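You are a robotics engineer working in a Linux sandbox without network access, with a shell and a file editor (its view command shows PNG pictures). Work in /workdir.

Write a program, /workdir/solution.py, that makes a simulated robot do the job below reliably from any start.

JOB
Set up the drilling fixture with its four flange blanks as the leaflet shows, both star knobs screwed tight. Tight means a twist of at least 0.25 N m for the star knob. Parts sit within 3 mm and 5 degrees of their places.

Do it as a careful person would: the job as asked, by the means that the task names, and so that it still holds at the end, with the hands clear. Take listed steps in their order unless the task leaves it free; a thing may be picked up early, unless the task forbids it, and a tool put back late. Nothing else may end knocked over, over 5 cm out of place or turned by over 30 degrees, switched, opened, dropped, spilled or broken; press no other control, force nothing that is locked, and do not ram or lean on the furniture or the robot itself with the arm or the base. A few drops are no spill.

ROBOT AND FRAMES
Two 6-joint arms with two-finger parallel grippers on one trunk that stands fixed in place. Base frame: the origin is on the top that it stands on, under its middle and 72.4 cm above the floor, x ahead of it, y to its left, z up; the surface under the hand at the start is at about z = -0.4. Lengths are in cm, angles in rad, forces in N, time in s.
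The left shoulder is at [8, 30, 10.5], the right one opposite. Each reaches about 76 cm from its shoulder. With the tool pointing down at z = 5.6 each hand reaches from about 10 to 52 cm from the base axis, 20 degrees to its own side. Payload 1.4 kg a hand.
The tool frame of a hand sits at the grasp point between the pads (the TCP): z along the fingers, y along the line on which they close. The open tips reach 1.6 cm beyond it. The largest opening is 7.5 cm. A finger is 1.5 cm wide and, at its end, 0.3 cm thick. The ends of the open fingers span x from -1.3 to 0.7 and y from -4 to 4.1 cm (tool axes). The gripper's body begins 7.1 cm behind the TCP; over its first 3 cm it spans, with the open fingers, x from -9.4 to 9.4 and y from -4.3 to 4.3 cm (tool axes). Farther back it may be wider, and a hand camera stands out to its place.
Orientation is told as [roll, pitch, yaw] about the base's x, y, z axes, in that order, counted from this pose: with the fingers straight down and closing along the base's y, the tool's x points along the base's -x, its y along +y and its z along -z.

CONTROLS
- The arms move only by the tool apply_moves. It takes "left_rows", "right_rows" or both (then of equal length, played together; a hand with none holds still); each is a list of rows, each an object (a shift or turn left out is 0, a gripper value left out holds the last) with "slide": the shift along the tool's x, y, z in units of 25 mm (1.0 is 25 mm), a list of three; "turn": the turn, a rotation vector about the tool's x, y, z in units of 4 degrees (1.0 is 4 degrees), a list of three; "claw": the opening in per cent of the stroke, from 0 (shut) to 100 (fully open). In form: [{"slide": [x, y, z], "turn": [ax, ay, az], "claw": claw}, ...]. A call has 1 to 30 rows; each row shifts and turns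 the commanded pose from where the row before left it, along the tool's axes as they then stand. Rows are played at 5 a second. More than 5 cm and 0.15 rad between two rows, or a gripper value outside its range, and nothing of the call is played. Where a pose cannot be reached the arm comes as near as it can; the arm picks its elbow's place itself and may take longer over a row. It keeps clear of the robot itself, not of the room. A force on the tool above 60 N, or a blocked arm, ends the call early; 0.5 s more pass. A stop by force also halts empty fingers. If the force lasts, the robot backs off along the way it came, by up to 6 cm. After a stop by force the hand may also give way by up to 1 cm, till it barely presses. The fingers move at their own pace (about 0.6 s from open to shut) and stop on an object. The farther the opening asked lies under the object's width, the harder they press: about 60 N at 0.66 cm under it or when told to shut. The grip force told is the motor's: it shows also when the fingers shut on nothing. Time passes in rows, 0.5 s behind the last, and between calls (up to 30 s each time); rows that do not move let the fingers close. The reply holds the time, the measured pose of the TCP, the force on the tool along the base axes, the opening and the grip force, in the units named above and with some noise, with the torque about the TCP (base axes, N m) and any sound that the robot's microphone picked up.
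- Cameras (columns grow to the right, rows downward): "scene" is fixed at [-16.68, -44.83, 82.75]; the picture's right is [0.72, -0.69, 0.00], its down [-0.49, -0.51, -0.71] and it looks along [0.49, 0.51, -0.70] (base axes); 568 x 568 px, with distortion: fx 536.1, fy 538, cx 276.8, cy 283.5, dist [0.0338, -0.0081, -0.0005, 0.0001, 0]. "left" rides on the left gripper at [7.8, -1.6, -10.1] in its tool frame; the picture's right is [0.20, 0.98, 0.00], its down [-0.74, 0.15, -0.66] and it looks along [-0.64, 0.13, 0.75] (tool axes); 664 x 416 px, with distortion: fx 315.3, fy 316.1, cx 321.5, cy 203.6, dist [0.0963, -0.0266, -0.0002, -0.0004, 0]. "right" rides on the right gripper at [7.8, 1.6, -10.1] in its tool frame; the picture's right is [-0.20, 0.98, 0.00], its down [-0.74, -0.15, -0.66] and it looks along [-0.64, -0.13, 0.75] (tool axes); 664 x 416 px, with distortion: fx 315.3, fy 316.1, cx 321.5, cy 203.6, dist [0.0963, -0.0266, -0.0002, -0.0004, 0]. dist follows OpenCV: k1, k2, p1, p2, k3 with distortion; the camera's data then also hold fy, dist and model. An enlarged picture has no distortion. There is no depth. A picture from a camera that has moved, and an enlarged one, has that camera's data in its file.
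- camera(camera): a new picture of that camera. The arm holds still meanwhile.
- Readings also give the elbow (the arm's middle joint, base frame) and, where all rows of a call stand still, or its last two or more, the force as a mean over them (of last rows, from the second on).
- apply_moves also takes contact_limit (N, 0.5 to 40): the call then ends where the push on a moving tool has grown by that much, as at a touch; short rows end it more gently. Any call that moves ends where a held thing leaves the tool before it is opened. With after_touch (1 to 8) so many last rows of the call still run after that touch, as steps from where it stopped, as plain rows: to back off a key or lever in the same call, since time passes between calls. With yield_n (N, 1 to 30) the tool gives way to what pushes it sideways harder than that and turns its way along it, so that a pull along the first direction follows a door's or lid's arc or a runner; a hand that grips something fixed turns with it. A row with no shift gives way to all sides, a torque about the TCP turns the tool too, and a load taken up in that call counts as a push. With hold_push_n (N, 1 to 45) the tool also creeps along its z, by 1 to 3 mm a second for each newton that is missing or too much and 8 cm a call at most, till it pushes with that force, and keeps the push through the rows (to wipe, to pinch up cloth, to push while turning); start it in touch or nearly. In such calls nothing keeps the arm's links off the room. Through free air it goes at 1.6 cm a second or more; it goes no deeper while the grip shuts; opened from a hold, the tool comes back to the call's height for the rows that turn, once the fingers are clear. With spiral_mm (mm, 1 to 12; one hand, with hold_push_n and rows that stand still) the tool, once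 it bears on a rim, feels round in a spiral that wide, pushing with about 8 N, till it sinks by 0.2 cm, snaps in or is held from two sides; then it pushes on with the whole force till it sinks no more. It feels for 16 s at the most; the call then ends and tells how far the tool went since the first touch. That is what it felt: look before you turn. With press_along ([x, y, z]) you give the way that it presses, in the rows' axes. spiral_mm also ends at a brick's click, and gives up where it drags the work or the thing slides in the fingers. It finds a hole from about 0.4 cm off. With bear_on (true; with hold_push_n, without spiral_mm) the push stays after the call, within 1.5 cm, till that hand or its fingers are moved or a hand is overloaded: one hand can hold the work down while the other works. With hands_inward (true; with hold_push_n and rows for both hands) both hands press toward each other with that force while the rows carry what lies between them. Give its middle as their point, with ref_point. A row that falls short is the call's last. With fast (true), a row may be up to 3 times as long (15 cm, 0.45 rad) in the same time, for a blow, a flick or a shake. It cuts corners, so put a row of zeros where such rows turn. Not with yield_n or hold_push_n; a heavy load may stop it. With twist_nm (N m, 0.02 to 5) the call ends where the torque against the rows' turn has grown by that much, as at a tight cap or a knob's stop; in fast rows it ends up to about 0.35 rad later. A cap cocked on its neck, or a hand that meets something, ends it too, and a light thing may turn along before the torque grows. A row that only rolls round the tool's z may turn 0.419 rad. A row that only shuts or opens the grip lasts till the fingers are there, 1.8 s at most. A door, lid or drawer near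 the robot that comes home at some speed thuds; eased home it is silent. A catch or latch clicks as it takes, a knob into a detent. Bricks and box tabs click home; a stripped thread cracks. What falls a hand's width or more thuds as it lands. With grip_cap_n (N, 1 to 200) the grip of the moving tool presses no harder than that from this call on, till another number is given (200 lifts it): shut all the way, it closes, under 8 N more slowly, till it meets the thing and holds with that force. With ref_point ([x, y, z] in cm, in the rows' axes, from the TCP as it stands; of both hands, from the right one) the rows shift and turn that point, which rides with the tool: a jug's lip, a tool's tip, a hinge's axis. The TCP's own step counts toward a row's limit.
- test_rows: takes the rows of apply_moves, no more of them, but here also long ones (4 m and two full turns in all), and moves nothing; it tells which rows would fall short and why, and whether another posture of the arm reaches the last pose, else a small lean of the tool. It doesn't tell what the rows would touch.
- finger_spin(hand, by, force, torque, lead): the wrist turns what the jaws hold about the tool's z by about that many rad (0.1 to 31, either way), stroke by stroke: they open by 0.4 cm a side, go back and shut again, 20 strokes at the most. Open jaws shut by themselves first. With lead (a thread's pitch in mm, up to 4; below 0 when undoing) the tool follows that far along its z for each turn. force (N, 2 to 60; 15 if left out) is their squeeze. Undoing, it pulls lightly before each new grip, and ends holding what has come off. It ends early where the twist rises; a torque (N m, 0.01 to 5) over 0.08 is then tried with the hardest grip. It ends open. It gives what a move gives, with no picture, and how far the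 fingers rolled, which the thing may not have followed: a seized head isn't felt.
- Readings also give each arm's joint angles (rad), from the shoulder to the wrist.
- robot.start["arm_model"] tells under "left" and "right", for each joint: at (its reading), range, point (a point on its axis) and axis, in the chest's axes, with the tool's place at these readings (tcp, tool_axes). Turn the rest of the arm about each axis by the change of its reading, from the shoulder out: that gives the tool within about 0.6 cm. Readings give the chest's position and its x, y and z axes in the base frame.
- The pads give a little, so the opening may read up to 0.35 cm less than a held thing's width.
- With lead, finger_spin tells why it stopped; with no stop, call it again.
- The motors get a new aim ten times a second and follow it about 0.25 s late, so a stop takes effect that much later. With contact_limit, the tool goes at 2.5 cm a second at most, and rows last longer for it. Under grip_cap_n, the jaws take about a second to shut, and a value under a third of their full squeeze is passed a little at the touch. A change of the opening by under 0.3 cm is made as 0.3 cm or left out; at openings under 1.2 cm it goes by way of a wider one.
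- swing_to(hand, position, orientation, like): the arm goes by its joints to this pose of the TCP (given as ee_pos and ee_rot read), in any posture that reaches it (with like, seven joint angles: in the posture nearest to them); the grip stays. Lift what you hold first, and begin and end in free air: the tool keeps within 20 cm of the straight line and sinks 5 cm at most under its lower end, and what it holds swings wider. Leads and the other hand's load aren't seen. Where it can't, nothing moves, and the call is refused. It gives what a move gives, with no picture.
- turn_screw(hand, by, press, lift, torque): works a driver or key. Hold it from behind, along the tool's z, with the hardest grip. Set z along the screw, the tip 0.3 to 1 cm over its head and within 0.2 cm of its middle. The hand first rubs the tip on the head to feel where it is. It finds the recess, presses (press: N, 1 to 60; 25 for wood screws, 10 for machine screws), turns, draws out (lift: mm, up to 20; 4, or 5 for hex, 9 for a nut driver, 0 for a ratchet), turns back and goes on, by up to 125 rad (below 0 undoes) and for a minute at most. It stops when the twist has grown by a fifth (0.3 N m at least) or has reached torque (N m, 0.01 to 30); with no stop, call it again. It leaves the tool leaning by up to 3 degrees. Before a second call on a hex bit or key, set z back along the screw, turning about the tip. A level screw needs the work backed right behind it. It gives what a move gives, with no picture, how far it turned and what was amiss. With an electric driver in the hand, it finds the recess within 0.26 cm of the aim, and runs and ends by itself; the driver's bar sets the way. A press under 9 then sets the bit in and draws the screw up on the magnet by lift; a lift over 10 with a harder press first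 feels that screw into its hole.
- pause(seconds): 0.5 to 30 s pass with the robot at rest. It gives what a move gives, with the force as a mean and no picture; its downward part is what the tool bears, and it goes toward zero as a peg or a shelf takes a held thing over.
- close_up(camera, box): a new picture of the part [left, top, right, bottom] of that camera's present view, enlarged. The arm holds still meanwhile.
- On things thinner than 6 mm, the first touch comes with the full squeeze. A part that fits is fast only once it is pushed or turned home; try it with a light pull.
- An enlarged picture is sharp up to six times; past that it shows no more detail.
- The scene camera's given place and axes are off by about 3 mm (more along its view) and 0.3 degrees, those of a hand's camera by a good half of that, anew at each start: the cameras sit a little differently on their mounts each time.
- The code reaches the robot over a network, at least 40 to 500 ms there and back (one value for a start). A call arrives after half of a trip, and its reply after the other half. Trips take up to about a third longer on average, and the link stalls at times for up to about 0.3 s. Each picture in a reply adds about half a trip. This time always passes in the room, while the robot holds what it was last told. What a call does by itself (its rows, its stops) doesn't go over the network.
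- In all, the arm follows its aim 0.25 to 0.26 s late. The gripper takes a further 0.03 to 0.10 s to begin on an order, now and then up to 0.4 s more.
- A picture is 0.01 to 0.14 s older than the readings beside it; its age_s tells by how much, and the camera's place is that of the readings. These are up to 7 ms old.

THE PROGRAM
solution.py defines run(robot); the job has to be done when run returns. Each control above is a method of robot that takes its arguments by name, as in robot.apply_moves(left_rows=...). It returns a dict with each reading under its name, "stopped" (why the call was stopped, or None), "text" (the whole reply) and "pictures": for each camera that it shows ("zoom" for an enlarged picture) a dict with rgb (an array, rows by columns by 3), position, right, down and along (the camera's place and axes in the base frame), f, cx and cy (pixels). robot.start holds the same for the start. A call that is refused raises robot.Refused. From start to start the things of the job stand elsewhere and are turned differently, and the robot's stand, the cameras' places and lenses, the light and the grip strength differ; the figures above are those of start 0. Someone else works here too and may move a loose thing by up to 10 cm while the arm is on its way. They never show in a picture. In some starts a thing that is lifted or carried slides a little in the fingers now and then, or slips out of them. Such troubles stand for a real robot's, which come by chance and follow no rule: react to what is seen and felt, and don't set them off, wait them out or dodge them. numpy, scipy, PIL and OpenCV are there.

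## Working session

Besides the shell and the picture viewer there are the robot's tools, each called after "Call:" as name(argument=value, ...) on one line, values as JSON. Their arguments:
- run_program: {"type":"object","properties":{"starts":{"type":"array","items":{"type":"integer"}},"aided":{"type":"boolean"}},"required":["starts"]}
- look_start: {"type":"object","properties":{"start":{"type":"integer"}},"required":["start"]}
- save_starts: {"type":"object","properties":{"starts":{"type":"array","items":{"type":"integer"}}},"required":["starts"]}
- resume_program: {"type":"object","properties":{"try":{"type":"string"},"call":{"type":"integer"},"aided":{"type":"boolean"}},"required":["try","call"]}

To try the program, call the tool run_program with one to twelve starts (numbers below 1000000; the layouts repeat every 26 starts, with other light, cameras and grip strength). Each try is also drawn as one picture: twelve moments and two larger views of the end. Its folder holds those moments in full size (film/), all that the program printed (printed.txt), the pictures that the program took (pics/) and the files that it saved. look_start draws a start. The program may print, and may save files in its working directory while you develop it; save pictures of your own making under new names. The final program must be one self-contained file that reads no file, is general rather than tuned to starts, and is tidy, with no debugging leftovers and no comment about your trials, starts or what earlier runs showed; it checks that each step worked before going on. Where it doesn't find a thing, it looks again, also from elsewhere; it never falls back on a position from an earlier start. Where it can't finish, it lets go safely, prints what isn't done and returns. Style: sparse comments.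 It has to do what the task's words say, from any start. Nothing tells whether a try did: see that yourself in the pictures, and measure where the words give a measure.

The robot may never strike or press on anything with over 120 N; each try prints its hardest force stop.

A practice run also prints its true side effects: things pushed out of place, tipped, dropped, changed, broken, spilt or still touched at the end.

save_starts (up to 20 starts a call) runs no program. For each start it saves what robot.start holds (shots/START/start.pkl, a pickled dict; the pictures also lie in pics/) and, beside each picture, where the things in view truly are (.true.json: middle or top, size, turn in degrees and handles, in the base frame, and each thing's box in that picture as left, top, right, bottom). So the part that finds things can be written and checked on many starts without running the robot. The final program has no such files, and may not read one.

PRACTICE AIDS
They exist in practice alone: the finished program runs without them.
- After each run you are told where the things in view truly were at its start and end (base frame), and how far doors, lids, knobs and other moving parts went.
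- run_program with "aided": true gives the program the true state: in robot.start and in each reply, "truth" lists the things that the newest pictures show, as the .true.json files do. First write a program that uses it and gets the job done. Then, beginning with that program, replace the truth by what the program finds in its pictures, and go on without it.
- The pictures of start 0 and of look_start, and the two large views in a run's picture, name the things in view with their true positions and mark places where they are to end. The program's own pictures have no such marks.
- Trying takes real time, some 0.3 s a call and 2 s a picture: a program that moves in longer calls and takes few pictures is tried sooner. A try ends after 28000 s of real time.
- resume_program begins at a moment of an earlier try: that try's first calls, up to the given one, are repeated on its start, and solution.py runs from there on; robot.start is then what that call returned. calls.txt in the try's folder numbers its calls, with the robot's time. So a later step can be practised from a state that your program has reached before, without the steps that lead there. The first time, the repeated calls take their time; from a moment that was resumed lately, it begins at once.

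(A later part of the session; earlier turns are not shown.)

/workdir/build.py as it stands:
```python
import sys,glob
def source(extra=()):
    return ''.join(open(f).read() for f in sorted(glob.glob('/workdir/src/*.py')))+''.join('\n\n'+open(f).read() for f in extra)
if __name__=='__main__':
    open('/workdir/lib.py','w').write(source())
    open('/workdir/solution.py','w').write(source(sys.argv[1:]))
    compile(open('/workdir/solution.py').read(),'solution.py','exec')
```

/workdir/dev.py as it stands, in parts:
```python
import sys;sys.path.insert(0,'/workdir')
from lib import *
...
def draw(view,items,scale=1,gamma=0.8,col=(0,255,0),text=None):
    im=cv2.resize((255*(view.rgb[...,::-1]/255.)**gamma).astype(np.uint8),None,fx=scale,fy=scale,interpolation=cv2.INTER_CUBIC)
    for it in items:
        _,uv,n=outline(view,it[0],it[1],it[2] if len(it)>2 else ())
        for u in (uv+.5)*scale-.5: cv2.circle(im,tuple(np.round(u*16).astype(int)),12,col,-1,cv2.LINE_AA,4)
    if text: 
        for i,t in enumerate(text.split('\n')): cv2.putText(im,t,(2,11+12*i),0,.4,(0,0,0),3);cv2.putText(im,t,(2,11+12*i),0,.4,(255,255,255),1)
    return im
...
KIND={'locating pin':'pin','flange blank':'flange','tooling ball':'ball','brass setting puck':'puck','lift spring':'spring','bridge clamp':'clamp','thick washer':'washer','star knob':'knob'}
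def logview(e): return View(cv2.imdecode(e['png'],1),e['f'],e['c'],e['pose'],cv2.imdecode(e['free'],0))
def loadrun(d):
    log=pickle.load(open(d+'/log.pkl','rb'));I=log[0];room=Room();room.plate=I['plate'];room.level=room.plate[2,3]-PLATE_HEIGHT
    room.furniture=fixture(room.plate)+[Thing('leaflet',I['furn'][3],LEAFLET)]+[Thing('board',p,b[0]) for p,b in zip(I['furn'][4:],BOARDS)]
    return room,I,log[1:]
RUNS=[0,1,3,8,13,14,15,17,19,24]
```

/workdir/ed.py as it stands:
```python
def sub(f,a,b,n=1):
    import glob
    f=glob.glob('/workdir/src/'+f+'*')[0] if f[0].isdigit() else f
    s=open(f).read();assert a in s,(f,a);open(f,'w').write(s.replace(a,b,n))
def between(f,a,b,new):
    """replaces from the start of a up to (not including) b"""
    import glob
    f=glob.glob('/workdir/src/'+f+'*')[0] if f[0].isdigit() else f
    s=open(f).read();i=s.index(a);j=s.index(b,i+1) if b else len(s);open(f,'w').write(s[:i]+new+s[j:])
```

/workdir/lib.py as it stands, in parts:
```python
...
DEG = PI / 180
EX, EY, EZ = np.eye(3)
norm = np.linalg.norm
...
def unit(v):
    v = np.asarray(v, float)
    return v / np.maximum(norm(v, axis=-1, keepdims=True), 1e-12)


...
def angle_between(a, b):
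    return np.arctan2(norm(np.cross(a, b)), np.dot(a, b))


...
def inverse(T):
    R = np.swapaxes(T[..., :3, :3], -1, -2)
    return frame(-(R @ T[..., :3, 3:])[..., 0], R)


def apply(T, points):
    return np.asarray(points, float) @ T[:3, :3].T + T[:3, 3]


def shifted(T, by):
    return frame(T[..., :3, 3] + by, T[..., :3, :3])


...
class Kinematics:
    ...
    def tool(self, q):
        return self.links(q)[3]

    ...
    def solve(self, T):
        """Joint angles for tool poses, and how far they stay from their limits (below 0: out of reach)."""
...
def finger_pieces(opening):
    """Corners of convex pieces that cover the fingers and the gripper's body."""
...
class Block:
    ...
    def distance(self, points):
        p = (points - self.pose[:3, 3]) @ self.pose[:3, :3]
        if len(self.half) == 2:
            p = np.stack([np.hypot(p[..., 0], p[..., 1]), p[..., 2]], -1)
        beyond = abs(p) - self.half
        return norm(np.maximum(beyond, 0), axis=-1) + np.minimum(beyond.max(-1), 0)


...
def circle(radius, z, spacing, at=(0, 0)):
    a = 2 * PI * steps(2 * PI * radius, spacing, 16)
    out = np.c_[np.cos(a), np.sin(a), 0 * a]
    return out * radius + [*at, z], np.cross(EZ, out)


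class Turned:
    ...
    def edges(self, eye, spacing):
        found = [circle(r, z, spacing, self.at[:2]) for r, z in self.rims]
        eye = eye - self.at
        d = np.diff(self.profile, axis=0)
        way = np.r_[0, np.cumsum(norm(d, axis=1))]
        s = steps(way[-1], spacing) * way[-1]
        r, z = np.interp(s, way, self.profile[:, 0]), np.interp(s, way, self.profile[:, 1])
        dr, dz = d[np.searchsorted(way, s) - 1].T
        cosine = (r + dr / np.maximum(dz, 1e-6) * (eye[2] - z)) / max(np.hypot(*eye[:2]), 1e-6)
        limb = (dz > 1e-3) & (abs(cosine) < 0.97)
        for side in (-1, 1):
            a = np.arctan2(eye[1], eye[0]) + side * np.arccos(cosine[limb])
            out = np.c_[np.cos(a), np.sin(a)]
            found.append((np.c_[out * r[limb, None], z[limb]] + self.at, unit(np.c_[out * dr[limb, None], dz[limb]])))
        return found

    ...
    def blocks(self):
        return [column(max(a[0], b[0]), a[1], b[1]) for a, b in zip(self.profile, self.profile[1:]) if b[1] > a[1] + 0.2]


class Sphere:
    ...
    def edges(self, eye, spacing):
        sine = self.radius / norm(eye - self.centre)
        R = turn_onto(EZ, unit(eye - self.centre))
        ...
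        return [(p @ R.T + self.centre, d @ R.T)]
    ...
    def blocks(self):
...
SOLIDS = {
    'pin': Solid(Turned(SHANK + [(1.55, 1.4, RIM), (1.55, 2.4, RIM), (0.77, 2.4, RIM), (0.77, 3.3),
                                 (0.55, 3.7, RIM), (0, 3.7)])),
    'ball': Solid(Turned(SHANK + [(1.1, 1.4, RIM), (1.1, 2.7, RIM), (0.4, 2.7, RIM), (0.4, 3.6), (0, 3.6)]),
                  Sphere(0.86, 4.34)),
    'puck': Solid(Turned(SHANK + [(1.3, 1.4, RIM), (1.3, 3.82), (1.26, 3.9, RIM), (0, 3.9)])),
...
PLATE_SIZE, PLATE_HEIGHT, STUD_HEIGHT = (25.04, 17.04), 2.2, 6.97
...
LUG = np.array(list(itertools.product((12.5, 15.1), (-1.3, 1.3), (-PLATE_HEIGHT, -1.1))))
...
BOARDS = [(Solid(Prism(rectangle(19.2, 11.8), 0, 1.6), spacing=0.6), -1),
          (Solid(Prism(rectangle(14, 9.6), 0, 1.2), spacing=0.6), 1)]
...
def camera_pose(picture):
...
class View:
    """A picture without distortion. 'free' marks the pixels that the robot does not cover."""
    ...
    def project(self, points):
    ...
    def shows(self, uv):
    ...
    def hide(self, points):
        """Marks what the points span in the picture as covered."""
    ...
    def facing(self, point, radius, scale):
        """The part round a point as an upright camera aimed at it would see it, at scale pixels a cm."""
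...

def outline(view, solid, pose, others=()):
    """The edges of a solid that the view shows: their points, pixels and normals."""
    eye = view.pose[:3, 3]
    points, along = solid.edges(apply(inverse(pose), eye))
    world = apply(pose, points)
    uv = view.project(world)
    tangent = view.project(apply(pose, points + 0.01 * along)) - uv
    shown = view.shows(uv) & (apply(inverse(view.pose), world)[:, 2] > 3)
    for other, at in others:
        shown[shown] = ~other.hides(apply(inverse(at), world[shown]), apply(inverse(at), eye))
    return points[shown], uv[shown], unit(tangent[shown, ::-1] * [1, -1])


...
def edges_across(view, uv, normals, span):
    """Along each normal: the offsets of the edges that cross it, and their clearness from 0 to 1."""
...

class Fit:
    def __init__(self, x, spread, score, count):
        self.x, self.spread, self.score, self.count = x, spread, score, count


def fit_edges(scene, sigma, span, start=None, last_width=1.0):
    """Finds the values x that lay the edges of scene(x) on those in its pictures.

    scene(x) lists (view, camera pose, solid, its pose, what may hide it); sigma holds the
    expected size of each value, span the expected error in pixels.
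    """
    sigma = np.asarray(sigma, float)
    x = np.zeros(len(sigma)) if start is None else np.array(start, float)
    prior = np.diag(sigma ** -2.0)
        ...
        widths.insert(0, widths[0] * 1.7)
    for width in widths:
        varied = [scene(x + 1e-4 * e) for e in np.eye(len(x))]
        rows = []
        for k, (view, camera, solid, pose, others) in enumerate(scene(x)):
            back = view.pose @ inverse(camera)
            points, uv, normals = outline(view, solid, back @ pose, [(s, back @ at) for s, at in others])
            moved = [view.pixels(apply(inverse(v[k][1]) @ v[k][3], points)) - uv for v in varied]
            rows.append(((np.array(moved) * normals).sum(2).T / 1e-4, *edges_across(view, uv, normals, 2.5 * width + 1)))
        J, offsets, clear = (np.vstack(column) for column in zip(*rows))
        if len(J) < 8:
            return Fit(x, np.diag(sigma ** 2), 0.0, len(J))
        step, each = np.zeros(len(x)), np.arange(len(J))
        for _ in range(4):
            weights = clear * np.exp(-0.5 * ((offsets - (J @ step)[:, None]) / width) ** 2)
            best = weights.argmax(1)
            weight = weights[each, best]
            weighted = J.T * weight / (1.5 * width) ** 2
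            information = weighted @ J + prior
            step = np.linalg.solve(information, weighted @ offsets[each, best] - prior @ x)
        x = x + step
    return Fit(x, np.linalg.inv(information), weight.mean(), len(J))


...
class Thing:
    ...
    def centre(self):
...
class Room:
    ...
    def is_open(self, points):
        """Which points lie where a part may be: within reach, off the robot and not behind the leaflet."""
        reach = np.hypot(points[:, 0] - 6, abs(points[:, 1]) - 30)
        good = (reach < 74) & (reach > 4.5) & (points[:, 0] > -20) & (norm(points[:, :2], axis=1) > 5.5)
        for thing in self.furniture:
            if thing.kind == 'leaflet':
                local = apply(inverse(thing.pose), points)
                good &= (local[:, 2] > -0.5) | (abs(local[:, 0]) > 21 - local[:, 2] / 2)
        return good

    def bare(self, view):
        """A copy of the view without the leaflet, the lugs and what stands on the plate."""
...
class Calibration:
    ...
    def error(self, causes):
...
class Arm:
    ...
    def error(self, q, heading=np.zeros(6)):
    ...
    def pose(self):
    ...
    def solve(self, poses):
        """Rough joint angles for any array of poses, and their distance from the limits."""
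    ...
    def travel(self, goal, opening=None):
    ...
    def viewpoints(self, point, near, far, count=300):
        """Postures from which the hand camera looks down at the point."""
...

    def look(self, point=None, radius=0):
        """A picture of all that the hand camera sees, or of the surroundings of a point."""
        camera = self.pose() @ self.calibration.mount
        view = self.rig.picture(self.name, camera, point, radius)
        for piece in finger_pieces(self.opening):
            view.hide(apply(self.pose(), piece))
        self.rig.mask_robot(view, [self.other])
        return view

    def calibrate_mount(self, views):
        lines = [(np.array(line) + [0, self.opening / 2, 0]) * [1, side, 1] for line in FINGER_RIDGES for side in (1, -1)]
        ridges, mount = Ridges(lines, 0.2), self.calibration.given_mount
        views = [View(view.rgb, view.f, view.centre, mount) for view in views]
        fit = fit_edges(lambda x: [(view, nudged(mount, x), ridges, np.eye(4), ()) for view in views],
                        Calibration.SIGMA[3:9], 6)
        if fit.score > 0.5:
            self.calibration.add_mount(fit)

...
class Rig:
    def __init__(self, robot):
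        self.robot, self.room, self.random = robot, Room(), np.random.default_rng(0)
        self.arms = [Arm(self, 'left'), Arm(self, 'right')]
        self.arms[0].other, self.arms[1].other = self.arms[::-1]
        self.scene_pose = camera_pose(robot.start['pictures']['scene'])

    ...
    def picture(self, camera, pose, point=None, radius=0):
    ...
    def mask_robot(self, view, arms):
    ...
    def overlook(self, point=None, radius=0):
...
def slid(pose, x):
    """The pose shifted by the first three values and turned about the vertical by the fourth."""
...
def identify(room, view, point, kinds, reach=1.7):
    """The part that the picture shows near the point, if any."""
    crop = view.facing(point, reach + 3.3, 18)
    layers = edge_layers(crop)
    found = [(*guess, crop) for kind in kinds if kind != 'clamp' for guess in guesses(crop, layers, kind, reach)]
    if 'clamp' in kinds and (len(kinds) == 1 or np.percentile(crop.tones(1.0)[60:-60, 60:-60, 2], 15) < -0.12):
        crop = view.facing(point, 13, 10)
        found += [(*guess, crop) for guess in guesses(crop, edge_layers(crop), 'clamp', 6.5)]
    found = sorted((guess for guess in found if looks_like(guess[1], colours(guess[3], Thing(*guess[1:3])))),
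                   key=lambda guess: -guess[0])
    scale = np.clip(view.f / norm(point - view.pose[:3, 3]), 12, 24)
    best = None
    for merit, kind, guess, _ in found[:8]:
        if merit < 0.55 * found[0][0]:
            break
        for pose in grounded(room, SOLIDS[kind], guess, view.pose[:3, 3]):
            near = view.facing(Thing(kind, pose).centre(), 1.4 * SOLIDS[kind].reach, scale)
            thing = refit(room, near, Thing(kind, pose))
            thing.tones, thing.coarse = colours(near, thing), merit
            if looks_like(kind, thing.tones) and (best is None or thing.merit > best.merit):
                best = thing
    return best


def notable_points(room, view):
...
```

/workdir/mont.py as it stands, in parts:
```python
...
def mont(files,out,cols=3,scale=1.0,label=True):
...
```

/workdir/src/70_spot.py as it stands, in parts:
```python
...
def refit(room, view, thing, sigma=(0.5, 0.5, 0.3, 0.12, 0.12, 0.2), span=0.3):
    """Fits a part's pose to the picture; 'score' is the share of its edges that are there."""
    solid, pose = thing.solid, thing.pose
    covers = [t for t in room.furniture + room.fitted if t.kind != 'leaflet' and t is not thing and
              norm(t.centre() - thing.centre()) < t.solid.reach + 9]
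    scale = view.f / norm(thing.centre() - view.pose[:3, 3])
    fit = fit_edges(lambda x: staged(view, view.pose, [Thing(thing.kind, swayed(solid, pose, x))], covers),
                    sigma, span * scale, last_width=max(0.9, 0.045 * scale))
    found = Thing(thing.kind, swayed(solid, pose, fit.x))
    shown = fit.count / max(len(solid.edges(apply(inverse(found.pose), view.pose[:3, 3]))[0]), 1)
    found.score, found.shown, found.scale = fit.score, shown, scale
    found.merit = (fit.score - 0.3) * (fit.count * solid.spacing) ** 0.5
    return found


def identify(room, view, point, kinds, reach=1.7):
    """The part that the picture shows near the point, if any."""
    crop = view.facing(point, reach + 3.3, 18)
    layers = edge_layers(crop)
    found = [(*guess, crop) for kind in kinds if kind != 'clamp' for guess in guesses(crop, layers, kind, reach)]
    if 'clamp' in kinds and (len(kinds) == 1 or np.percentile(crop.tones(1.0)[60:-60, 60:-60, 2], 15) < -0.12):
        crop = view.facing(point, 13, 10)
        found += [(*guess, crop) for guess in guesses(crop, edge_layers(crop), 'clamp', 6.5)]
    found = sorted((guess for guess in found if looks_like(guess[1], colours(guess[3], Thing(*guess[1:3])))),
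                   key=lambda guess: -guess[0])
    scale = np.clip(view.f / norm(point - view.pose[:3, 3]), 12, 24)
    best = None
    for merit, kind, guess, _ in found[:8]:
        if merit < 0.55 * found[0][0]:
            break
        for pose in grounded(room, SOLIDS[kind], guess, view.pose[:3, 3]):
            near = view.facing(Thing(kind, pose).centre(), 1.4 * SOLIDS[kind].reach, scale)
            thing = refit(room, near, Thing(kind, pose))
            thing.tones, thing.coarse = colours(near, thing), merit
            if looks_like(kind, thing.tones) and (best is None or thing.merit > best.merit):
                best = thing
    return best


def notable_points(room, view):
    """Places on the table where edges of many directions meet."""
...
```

View /tmp/b.png

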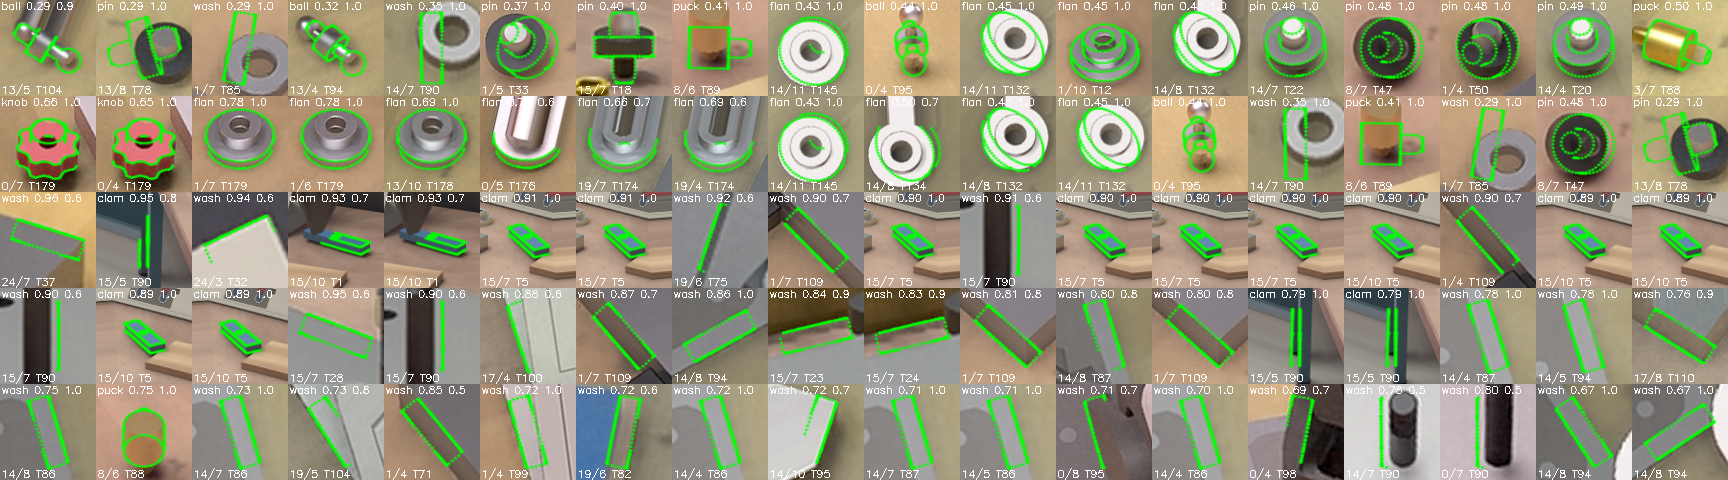

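View /tmp/a.png

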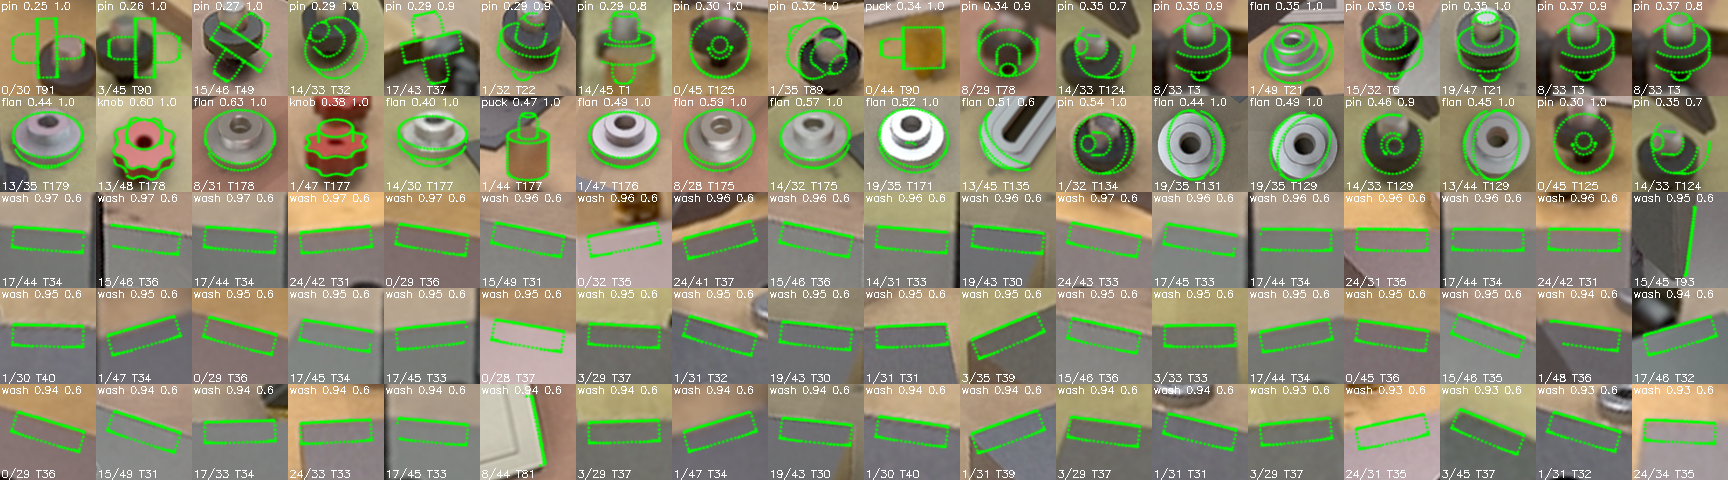

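```bash
cd /workdir && cat > /tmp/p.py <<'E'
import sys;sys.path.insert(0,'/workdir')
from ed import *
between('40',"class Fit:","def fit_edges",'''class Fit:
    """'score' is the share of the edges that are there, 'weakest' the same for the worst direction."""

    def __init__(self, x, spread, weights, normals):
        self.x, self.spread, self.count = x, spread, len(weights)
        self.score = weights.sum() / max(self.count, 8)
        shares = (normals @ circle(1, 0, 9)[0][:8, :2].T) ** 2
        self.weakest = (weights @ shares / (shares.sum(0) + 3)).min()


''')
sub('40',"""            rows.append(((np.array(moved) * normals).sum(2).T / 1e-4, *edges_across(view, uv, normals, 2.5 * width + 1)))
        J, offsets, clear =""","""            rows.append(((np.array(moved) * normals).sum(2).T / 1e-4, normals,
                         *edges_across(view, uv, normals, 2.5 * width + 1)))
        J, normals, offsets, clear =""")
sub('40',"0.0, len(J))","np.zeros(len(J)), normals)")
sub('40',"weight.mean(), len(J))","weight, normals)")
between('70',"    shown = fit.count /","def identify",'''    found.score, found.spread = fit.weakest, fit.spread
    found.shown = fit.count / max(len(solid.edges(apply(inverse(found.pose), view.pose[:3, 3]))[0]), 1)
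    found.merit = (fit.weakest - 0.25 + 0.05 * (found.pose[2, 2] > 0.95)) * (fit.count * solid.spacing) ** 0.5
    return found


''')
open('/workdir/src/70_spot.py','a').write('''

def in_line(view, thing, point, margin):
    """Whether the point lies before or behind the thing."""
    hull = cv2.convexHull(np.float32(view.project(apply(thing.pose, thing.solid.hull))))
    inward = cv2.pointPolygonTest(hull, tuple(view.project(point)), True)
    return inward > -margin * view.f / norm(point - view.pose[:3, 3])


def search(room, view, kinds, known=()):
    """The parts that the picture shows besides the known ones."""
    view, found, kept = room.bare(view), [], []
    for point in notable_points(room, view):
        if not any(in_line(view, thing, point, 0.6) for thing in known):
            thing = identify(room, view, point, kinds)
            if thing and thing.score > 0.38 and thing.shown > 0.3:
                found.append(thing)
    for thing in sorted(found, key=lambda t: -t.merit):
        if not any(in_line(view, other, thing.centre(), 0.1) for other in [*known, *kept]):
            kept.append(thing)
    return kept
''')
sub('50',"""        for side in (-1, 1):
            view.hide(apply(self.plate, LUG * [side, 1, 1]))
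""","""        for side in (-1, 1):
            view.hide(apply(self.plate, LUG * [side, 1, 1]))
""")
E
python /tmp/p.py && python build.py
cat > t_det.py <<'E'
import os;os.environ['OPENBLAS_NUM_THREADS']='1'
from dev import *
from multiprocessing import Pool
cv2.setNumThreads(1)
def one(s):
    room,I,log=loadrun(f'runs/011_start{s}');T=[t for t in I['truth'].values() if t['name'] in KIND];C=np.array([t['centre'] for t in T]);out=[];t0=time.time();miss=[]
    for i,e in enumerate(log):
        if e['tag'] not in sys.argv[1:]: continue
        v=room.bare(logview(e))
        F=search(room,v,list(SOLIDS)) if 't' not in e else [identify(room,v,np.array(e['t']['centre']),list(SOLIDS))]
        F=[f for f in F if f]
        if 't' not in e: miss+=[(KIND[t['name']],i) for t,c in zip(T,C) if v.shows(v.project(c+circle(2,0,9)[0])).all() and v.f/norm(c-v.pose[:3,3])>8 and not any(f.kind==KIND[t['name']] and norm(f.centre()-c)<3 for f in F)]
        for f in F:
            d=norm(C-f.centre(),axis=1);t=T[d.argmin()] if d.min()<3 else None
            r=f.solid.reach*1.3;im=cv2.resize(draw(v.facing(f.centre(),r,48/r),[(f.solid,f.pose)],1,.7),(96,96))
            out.append(dict(s=s,i=i,tag=e['tag'],kind=f.kind,score=f.score,shown=f.shown,merit=f.merit,coarse=f.coarse,tones=f.tones,c=f.centre(),scale=v.f/norm(f.centre()-v.pose[:3,3]),tilt=angle_between(f.pose[:3,2],EZ)/DEG,t=t,ok=t is not None and KIND[t['name']]==f.kind,im=im))
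    L=apply(inverse(room.plate),C)
    print(s,'%.0fs'%(time.time()-t0),miss,L.min(0)[:2].round(),L.max(0)[:2].round(),flush=True);return out
if __name__=='__main__':
    with Pool(2) as p: R=sum(p.map(one,RUNS),[])
    pickle.dump(R,open(f'/tmp/det_{sys.argv[1]}.pkl','wb'))
E
cat > t_show.py <<'E'
from dev import *
R=sum([pickle.load(open(f'/tmp/det_{n}.pkl','rb')) for n in sys.argv[1:]],[]);np.set_printoptions(precision=2)
def lab(r):
    im=r['im'].copy();cv2.putText(im,f"{r['kind'][:4]} {r['score']:.2f} {r['shown']:.1f}",(1,9),0,.35,(255,255,255));cv2.putText(im,f"{r['s']}/{r['i']} T{r['tilt']:.0f} s{r['scale']:.0f}",(1,93),0,.35,(255,255,255));return im
for r in R:
    if r['kind']=='knob' and r['score']>.5 and r['tones'][1,1]>.3 and r['t'] is None and r['tilt']<20: r['ok']=True;r['t']=dict(tilt=0)
for k in SOLIDS:
    G=[r for r in R if r['ok'] and r['kind']==k and r['shown']>.7];B=[r for r in R if not r['ok'] and r['kind']==k and r['shown']>.7]
    print(k,len(G),'score',np.percentile([r['score'] for r in G],[0,5,50]),'bad',len(B),np.sort([r['score'] for r in B])[::-1][:5],'upright',np.sort([r['score'] for r in B if r['tilt']<17])[::-1][:4])
bad=sorted([r for r in R if not r['ok']],key=lambda r:-r['score']*min(1,r['shown']/.7))[:36]
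weak=sorted([r for r in R if r['ok'] and r['shown']>.6],key=lambda r:r['score'])[:18]
tilt=sorted([r for r in R if r['ok'] and r['shown']>.6],key=lambda r:-abs(r['tilt']-r['t']['tilt']))[:18]
mont([lab(r) for r in weak+tilt+bad],'/tmp/a.png',18,1)
E
python t_det.py tile && python t_show.py tile; cp /tmp/a.png /tmp/b.png; python t_det.py survey cal && python t_show.py survey
```

```text
3 16s [] [-41. -26.] [42. 18.]
0 21s [('pin', 4), ('pin', 7)] [-46. -25.] [39. 19.]
8 19s [] [-44. -22.] [39. 17.]
1 23s [] [-37. -26.] [34. 20.]
13 17s [] [-38. -26.] [32. 21.]
15 23s [] [-46. -22.] [30. 25.]
14 28s [('washer', 7)] [-48. -27.] [37. 30.]
17 15s [('washer', 8)] [-34. -26.] [41. 15.]
19 18s [('washer', 7)] [-45. -25.] [37. 17.]
24 19s [] [-46. -30.] [37. 16.]
pin 49 score [0.49 0.57 0.67] bad 0 [] upright []
ball 14 score [0.43 0.43 0.61] bad 2 [0.65 0.58] upright [0.65 0.58]
puck 12 score [0.43 0.55 0.77] bad 2 [0.4  0.39] upright [0.39]
spring 31 score [0.58 0.66 0.76] bad 1 [0.38] upright []
flange 58 score [0.56 0.56 0.64] bad 0 [] upright []
washer 19 score [0.56 0.58 0.68] bad 16 [0.55 0.54 0.52 0.5  0.48] upright []
knob 28 score [0.63 0.73 0.83] bad 0 [] upright []
clamp 22 score [0.71 0.73 0.81] bad 2 [0.6  0.46] upright []
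3 50s [('washer', 34)] [-41. -26.] [42. 18.]
0 64s [('washer', 46)] [-46. -25.] [39. 19.]
8 54s [] [-44. -22.] [39. 17.]
1 56s [('ball', 30), ('flange', 49)] [-37. -26.] [34. 20.]
13 56s [] [-38. -26.] [32. 21.]
15 53s [] [-46. -22.] [30. 25.]
14 49s [('puck', 34)] [-48. -27.] [37. 30.]
17 66s [('washer', 29)] [-34. -26.] [41. 15.]
19 65s [] [-45. -25.] [37. 17.]
24 60s [] [-46. -30.] [37. 16.]
pin 152 score [0.38 0.44 0.61] bad 4 [0.48 0.41 0.4  0.38] upright []
ball 30 score [0.42 0.42 0.55] bad 5 [0.7  0.66 0.65 0.62 0.42] upright [0.7  0.66 0.65 0.62]
puck 41 score [0.44 0.48 0.69] bad 1 [0.41] upright [0.41]
spring 88 score [0.43 0.5  0.68] bad 15 [0.51 0.47 0.46 0.45 0.45] upright [0.38]
flange 112 score [0.41 0.46 0.63] bad 0 [] upright []
washer 65 score [0.39 0.42 0.61] bad 64 [0.6  0.59 0.56 0.54 0.54] upright []
knob 62 score [0.45 0.57 0.76] bad 8 [0.48 0.47 0.45 0.44 0.43] upright [0.47 0.45 0.44 0.43]
clamp 61 score [0.45 0.6  0.76] bad 2 [0.55 0.48] upright []
```

View /tmp/b.png

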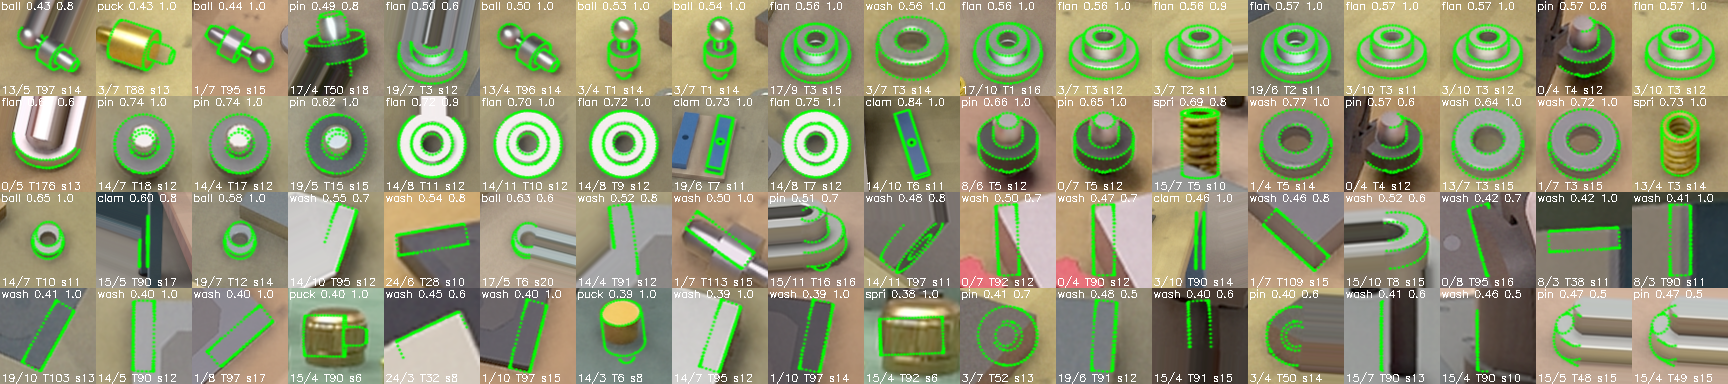

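View /tmp/a.png

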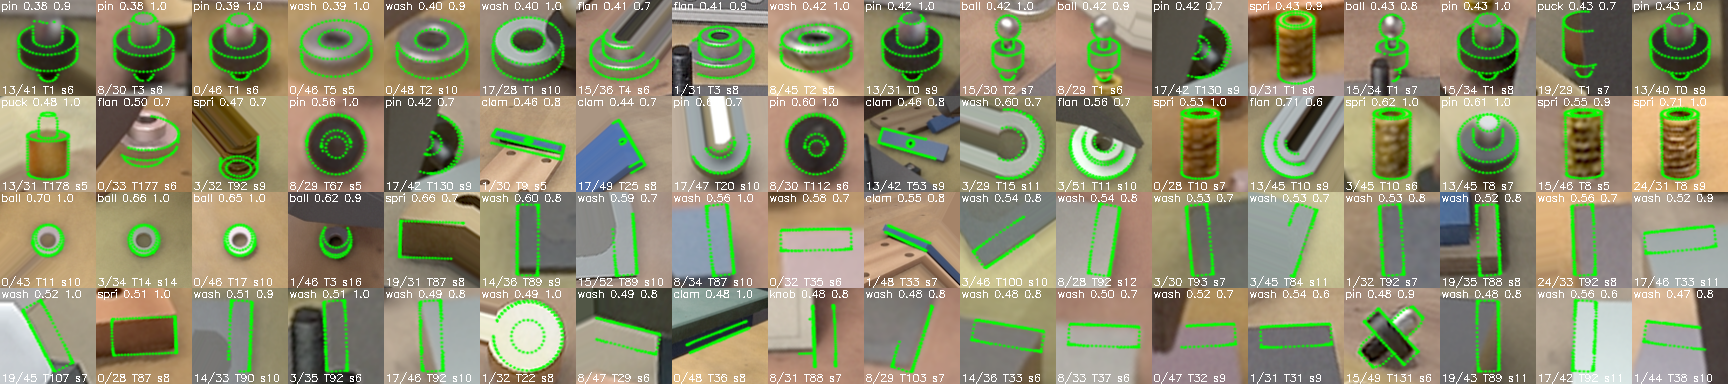

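```bash
cd /workdir && cat > src/75_survey.py <<'E'


# ---------------------------------------------------------------- keeping track of the parts

COUNTS = {'pin': 4, 'ball': 1, 'puck': 1, 'spring': 2, 'flange': 4, 'clamp': 2, 'washer': 2, 'knob': 2}


def crossing(first, second):
    """Where the lines of sight of two sightings pass each other, and how closely."""
    rays = unit([first.centre() - first.eye, second.centre() - second.eye])
    A = rays.T * [1, -1]
    along = np.linalg.solve(A.T @ A + 0.02 * np.eye(2), A.T @ (second.centre() - first.centre()))
    ends = np.array([first.centre(), second.centre()]) + np.clip(along, -2.6, 2.6)[:, None] * rays
    return ends.mean(0), norm(ends[0] - ends[1])


class Survey:
    """Gathers sightings from all cameras and keeps the likeliest ones as the room's loose parts."""
    SURE, SETTLED = 0.16, 0.5

    def __init__(self, rig):
        self.rig, self.room, self.sightings = rig, rig.room, []
        cells = np.array(list(itertools.product(np.arange(-63, 64, 3.0), np.arange(-45, 43, 3.0), [-PLATE_HEIGHT])))
        cells[(abs(cells[:, :2]) < np.divide(PLATE_SIZE, 2)).all(1), 2] = 0
        cells = cells[self.room.is_open(apply(self.room.plate, cells))]
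        self.cells = apply(self.room.plate, cells)
        self.likely = np.exp(-(cells[:, 0] / 50) ** 4 - (cells[:, 1] / 33) ** 4) + 0.02
        self.unseen = self.likely.copy()

    def wanted(self, kind):
        taken = self.room.fitted + [arm.held for arm in self.rig.arms if arm.held]
        return COUNTS[kind] - sum(thing.kind == kind for thing in taken)

    def missing(self):
        return [kind for kind in COUNTS if
                sum(thing.kind == kind and thing.weight > self.SURE for thing in self.room.loose) < self.wanted(kind)]

    def choose(self):
        self.room.loose = chosen = []
        for thing in sorted(self.sightings, key=lambda t: -t.weight):
            if sum(other.kind == thing.kind for other in chosen) < self.wanted(thing.kind) and not any(
                    block.distance(thing.centre()) < -0.1 or norm(other.centre()[:2] - thing.centre()[:2]) < 1
                    for other in chosen for block in other.blocks()):
                chosen.append(thing)

    def add(self, thing):
        thing.weight = thing.quality
        for other in self.sightings:
            middle, gap = crossing(thing, other)
            if other.kind == thing.kind and gap < 1.1:
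                apart = norm(thing.centre() - other.centre())
                other.weight = other.weight + thing.weight if norm(thing.eye - other.eye) > 3 else max(other.weight, thing.weight)
                if thing.quality > other.quality:
                    other.pose, other.quality, other.eye = thing.pose, thing.quality, thing.eye
                if apart > 1:
                    other.pose = shifted(other.pose, middle - other.centre())
                break
        else:
            self.sightings.append(thing)
        self.choose()

    def forget(self, thing):
        self.sightings = [other for other in self.sightings if other is not thing and (
            other in self.room.loose or norm(other.centre() - thing.centre()) > 3)]
        self.choose()

    def doubt(self, point, radius):
        """Marks the surroundings of a point as not yet seen."""
        self.unseen = np.maximum(self.unseen, 2 * np.exp(-(norm(self.cells - point, axis=1) / radius) ** 2))

    def visible(self, view):
        eye = view.pose[:3, 3]
        ring = self.cells[:, None] + np.array([(1.5, 0, 0), (-1.5, 0, 0), (0, 1.5, 0), (0, -1.5, 0), (0, 0, 3)])
        shown = view.shows(view.project(ring)).all(1) & (apply(inverse(view.pose), self.cells)[:, 2] > 8)
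        lines = self.cells[:, None] + np.array([1, 2.5, 4])[:, None] * unit(eye - self.cells)[:, None]
        for thing in self.room.furniture:
            if thing.kind in ('plate', 'board'):
                shown &= (thing.blocks()[0].distance(lines + 0.5 * EZ) > 0).all(1) | (
                    thing.blocks()[0].distance(self.cells + 0.5 * EZ) < 0)
        return shown * np.clip(view.f / norm(self.cells - eye, axis=1) / 7 - 0.65, 0, 0.9)

    def note(self, view):
        known = [thing for thing in self.room.loose if thing.weight > self.SETTLED]
        for thing in search(self.room, view, [kind for kind in COUNTS if self.wanted(kind)], known):
            self.add(thing)
        self.unseen *= 1 - self.visible(self.room.bare(view))

    def from_above(self):
        """Searches enlarged scene pictures of what is not yet seen."""
        waiting = self.unseen * self.room.bare(self.rig.overlook()).shows(self.rig.scene.project(self.cells + EZ))
        while waiting.max() > 0.3 and self.missing():
            uv = self.rig.scene.project(self.cells)
            middle = np.argmax((cdist(uv, uv, 'chebyshev') < 80) @ waiting)
            view = self.rig.overlook(self.cells[middle], 100 / self.rig.scene.f * apply(
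                inverse(self.rig.scene.pose), self.cells[middle])[2])
            self.note(view)
            waiting[(abs(uv - uv[middle]) < 80).all(1)] = 0
        for thing in list(self.room.loose):
            if thing.weight < self.SURE:
                self.note(self.rig.overlook(thing.centre(), 2 * thing.solid.reach))

    def from_nearby(self):
        """Takes a hand camera to where it sees most of what is not yet seen."""
        options = []
        for cell in self.rig.random.choice(len(self.cells), 6, p=self.unseen ** 2 / (self.unseen ** 2).sum()):
            for arm in self.rig.arms:
                for q in arm.viewpoints(self.cells[cell], 20, 40, 100)[:6]:
                    options.append((self.unseen @ self.visible(arm.outlook(q)) / (1 + 0.1 * abs(q - arm.q).max()), arm, q))
        for _, arm, q in sorted(options, key=lambda option: -option[0])[:5]:
            with contextlib.suppress(Trouble):
                arm.travel(q)
                return self.note(arm.look())
        return None

    def complete(self, kinds=tuple(COUNTS), views=14):
        """Looks on until all parts of these kinds are found."""
        for _ in range(views):
            if set(kinds) & set(self.missing()):
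                self.from_nearby()
        return not set(kinds) & set(self.missing())
E
cat > /tmp/p.py <<'E'
import sys;sys.path.insert(0,'/workdir')
from ed import *
sub('70',"""    found.merit = (fit.weakest - 0.25 + 0.05 * (found.pose[2, 2] > 0.95)) * (fit.count * solid.spacing) ** 0.5
""","""    evidence = fit.weakest - 0.25 + 0.05 * (found.pose[2, 2] > 0.95)
    facing = abs(found.pose[:3, 2] @ unit(found.eye - found.centre()))
    if facing < 0.3 and thing.kind in ('washer', 'clamp') or facing > 0.93 and thing.kind == 'ball':
        evidence *= 0.4
    found.merit = evidence * (fit.count * solid.spacing) ** 0.5
    found.quality = evidence * min(found.shown, 1) ** 2
""")
sub('70',"found.score, found.spread = fit.weakest, fit.spread","found.score, found.eye = fit.weakest, view.pose[:3, 3]")
sub('70',"""                best = thing
    return best""","""                best = thing
    if best:
        best.quality *= min(1, view.f / norm(point - view.pose[:3, 3]) / 12)
    return best""")
sub('60',"        self.scene_pose = camera_pose(robot.start['pictures']['scene'])","        self.scene = blank_view(robot.start['pictures']['scene'])")
sub('60',"self.scene_pose","self.scene.pose",9)
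sub('40',"def outline(view",'''def blank_view(picture):
    return View(picture['rgb'], picture['f'], (picture['cx'], picture['cy']), camera_pose(picture))


def outline(view''')
between('60',"    def look(self","    def calibrate_mount",'''    def masked(self, view):
        for piece in finger_pieces(self.opening):
            view.hide(apply(view.pose @ inverse(self.calibration.mount), piece))
        self.rig.mask_robot(view, [self.other])
        return view

    def outlook(self, q):
        """What the hand camera would have in view in a posture."""
        view = blank_view(self.rig.robot.start['pictures'][self.name])
        view.pose = self.true.tool(q + self.error(q)) @ self.calibration.mount
        return self.masked(view)

    def look(self, point=None, radius=0):
        """A picture of all that the hand camera sees, or of the surroundings of a point."""
        return self.masked(self.rig.picture(self.name, self.pose() @ self.calibration.mount, point, radius))

''')
sub('50',"""        good = (reach < 74) & (reach > 4.5) & (points[:, 0] > -20) & (norm(points[:, :2], axis=1) > 5.5)
""","""        good = (reach < 74) & (reach > 4.5) & (norm(points[:, :2], axis=1) > 5.5)
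        good &= (abs(apply(inverse(self.plate), points)[:, :2]) < [64, 46]).all(1)
""")
E
python /tmp/p.py && python build.py
```

```text
(no output)
```

```bash
cd /workdir && cat > t_a.py <<'E'
from dev import *
ims=[]
for s in RUNS:
    room,I,log=loadrun(f'runs/011_start{s}');B=[e for e in log if e['tag']=='board']
    out=[]
    for k in(0,1):
        v=logview(B[k]);pose=I['furn'][4+k];d0=np.array([[19.2,11.8,1.6],[14,9.6,1.2]][k])
        class Stretch:
            pass
        base=BOARDS[k][0]
        def scene(x):
            P=slid(pose,x[:4])@np.diag([*(1+x[4:]/d0),1])
            return [(v,v.pose,base,P,[])]
        f=fit_edges(scene,[1,1,.05,.06,1,1,.4],8)
        out.append(f'{I["sc"][k]:.2f} {f.score:.2f} {d0+f.x[4:]}')
        if k==0: ims.append(draw(v.facing(pose[:3,3],13,13),[(base,pose)],1,.7,text=str(s)))
    print(s,*out)
mont(ims,'/tmp/a.png',5,1)
E
python t_a.py
```

```text
0 0.46 0.84 [19.069 12.012  1.934] 0.79 0.94 [14.001  9.554  1.207]
1 0.54 0.94 [19.008 11.991  2.019] 0.81 0.96 [14.058  9.622  1.178]
3 0.47 0.89 [19.042 11.995  1.969] 0.71 0.83 [14.022  9.613  1.185]
8 0.53 0.87 [19.055 12.071  1.898] 0.81 0.96 [14.04   9.652  1.123]
13 0.53 0.87 [19.059 12.043  1.923] 0.49 0.54 [14.042  9.038  1.179]
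14 0.58 0.95 [19.054 12.036  1.929] 0.78 0.97 [14.154  9.715  0.142]
15 0.53 0.70 [19.01  11.796  1.383] 0.79 0.93 [14.047  9.61   1.182]
17 0.54 0.88 [19.039 12.02   1.937] 0.70 0.86 [14.112  9.632  1.146]
19 0.68 0.97 [19.407 12.239  0.172] 0.51 0.77 [14.33   9.424  1.184]
24 0.52 0.88 [19.074 12.007  1.987] 0.73 0.88 [14.102  9.568  1.175]
```

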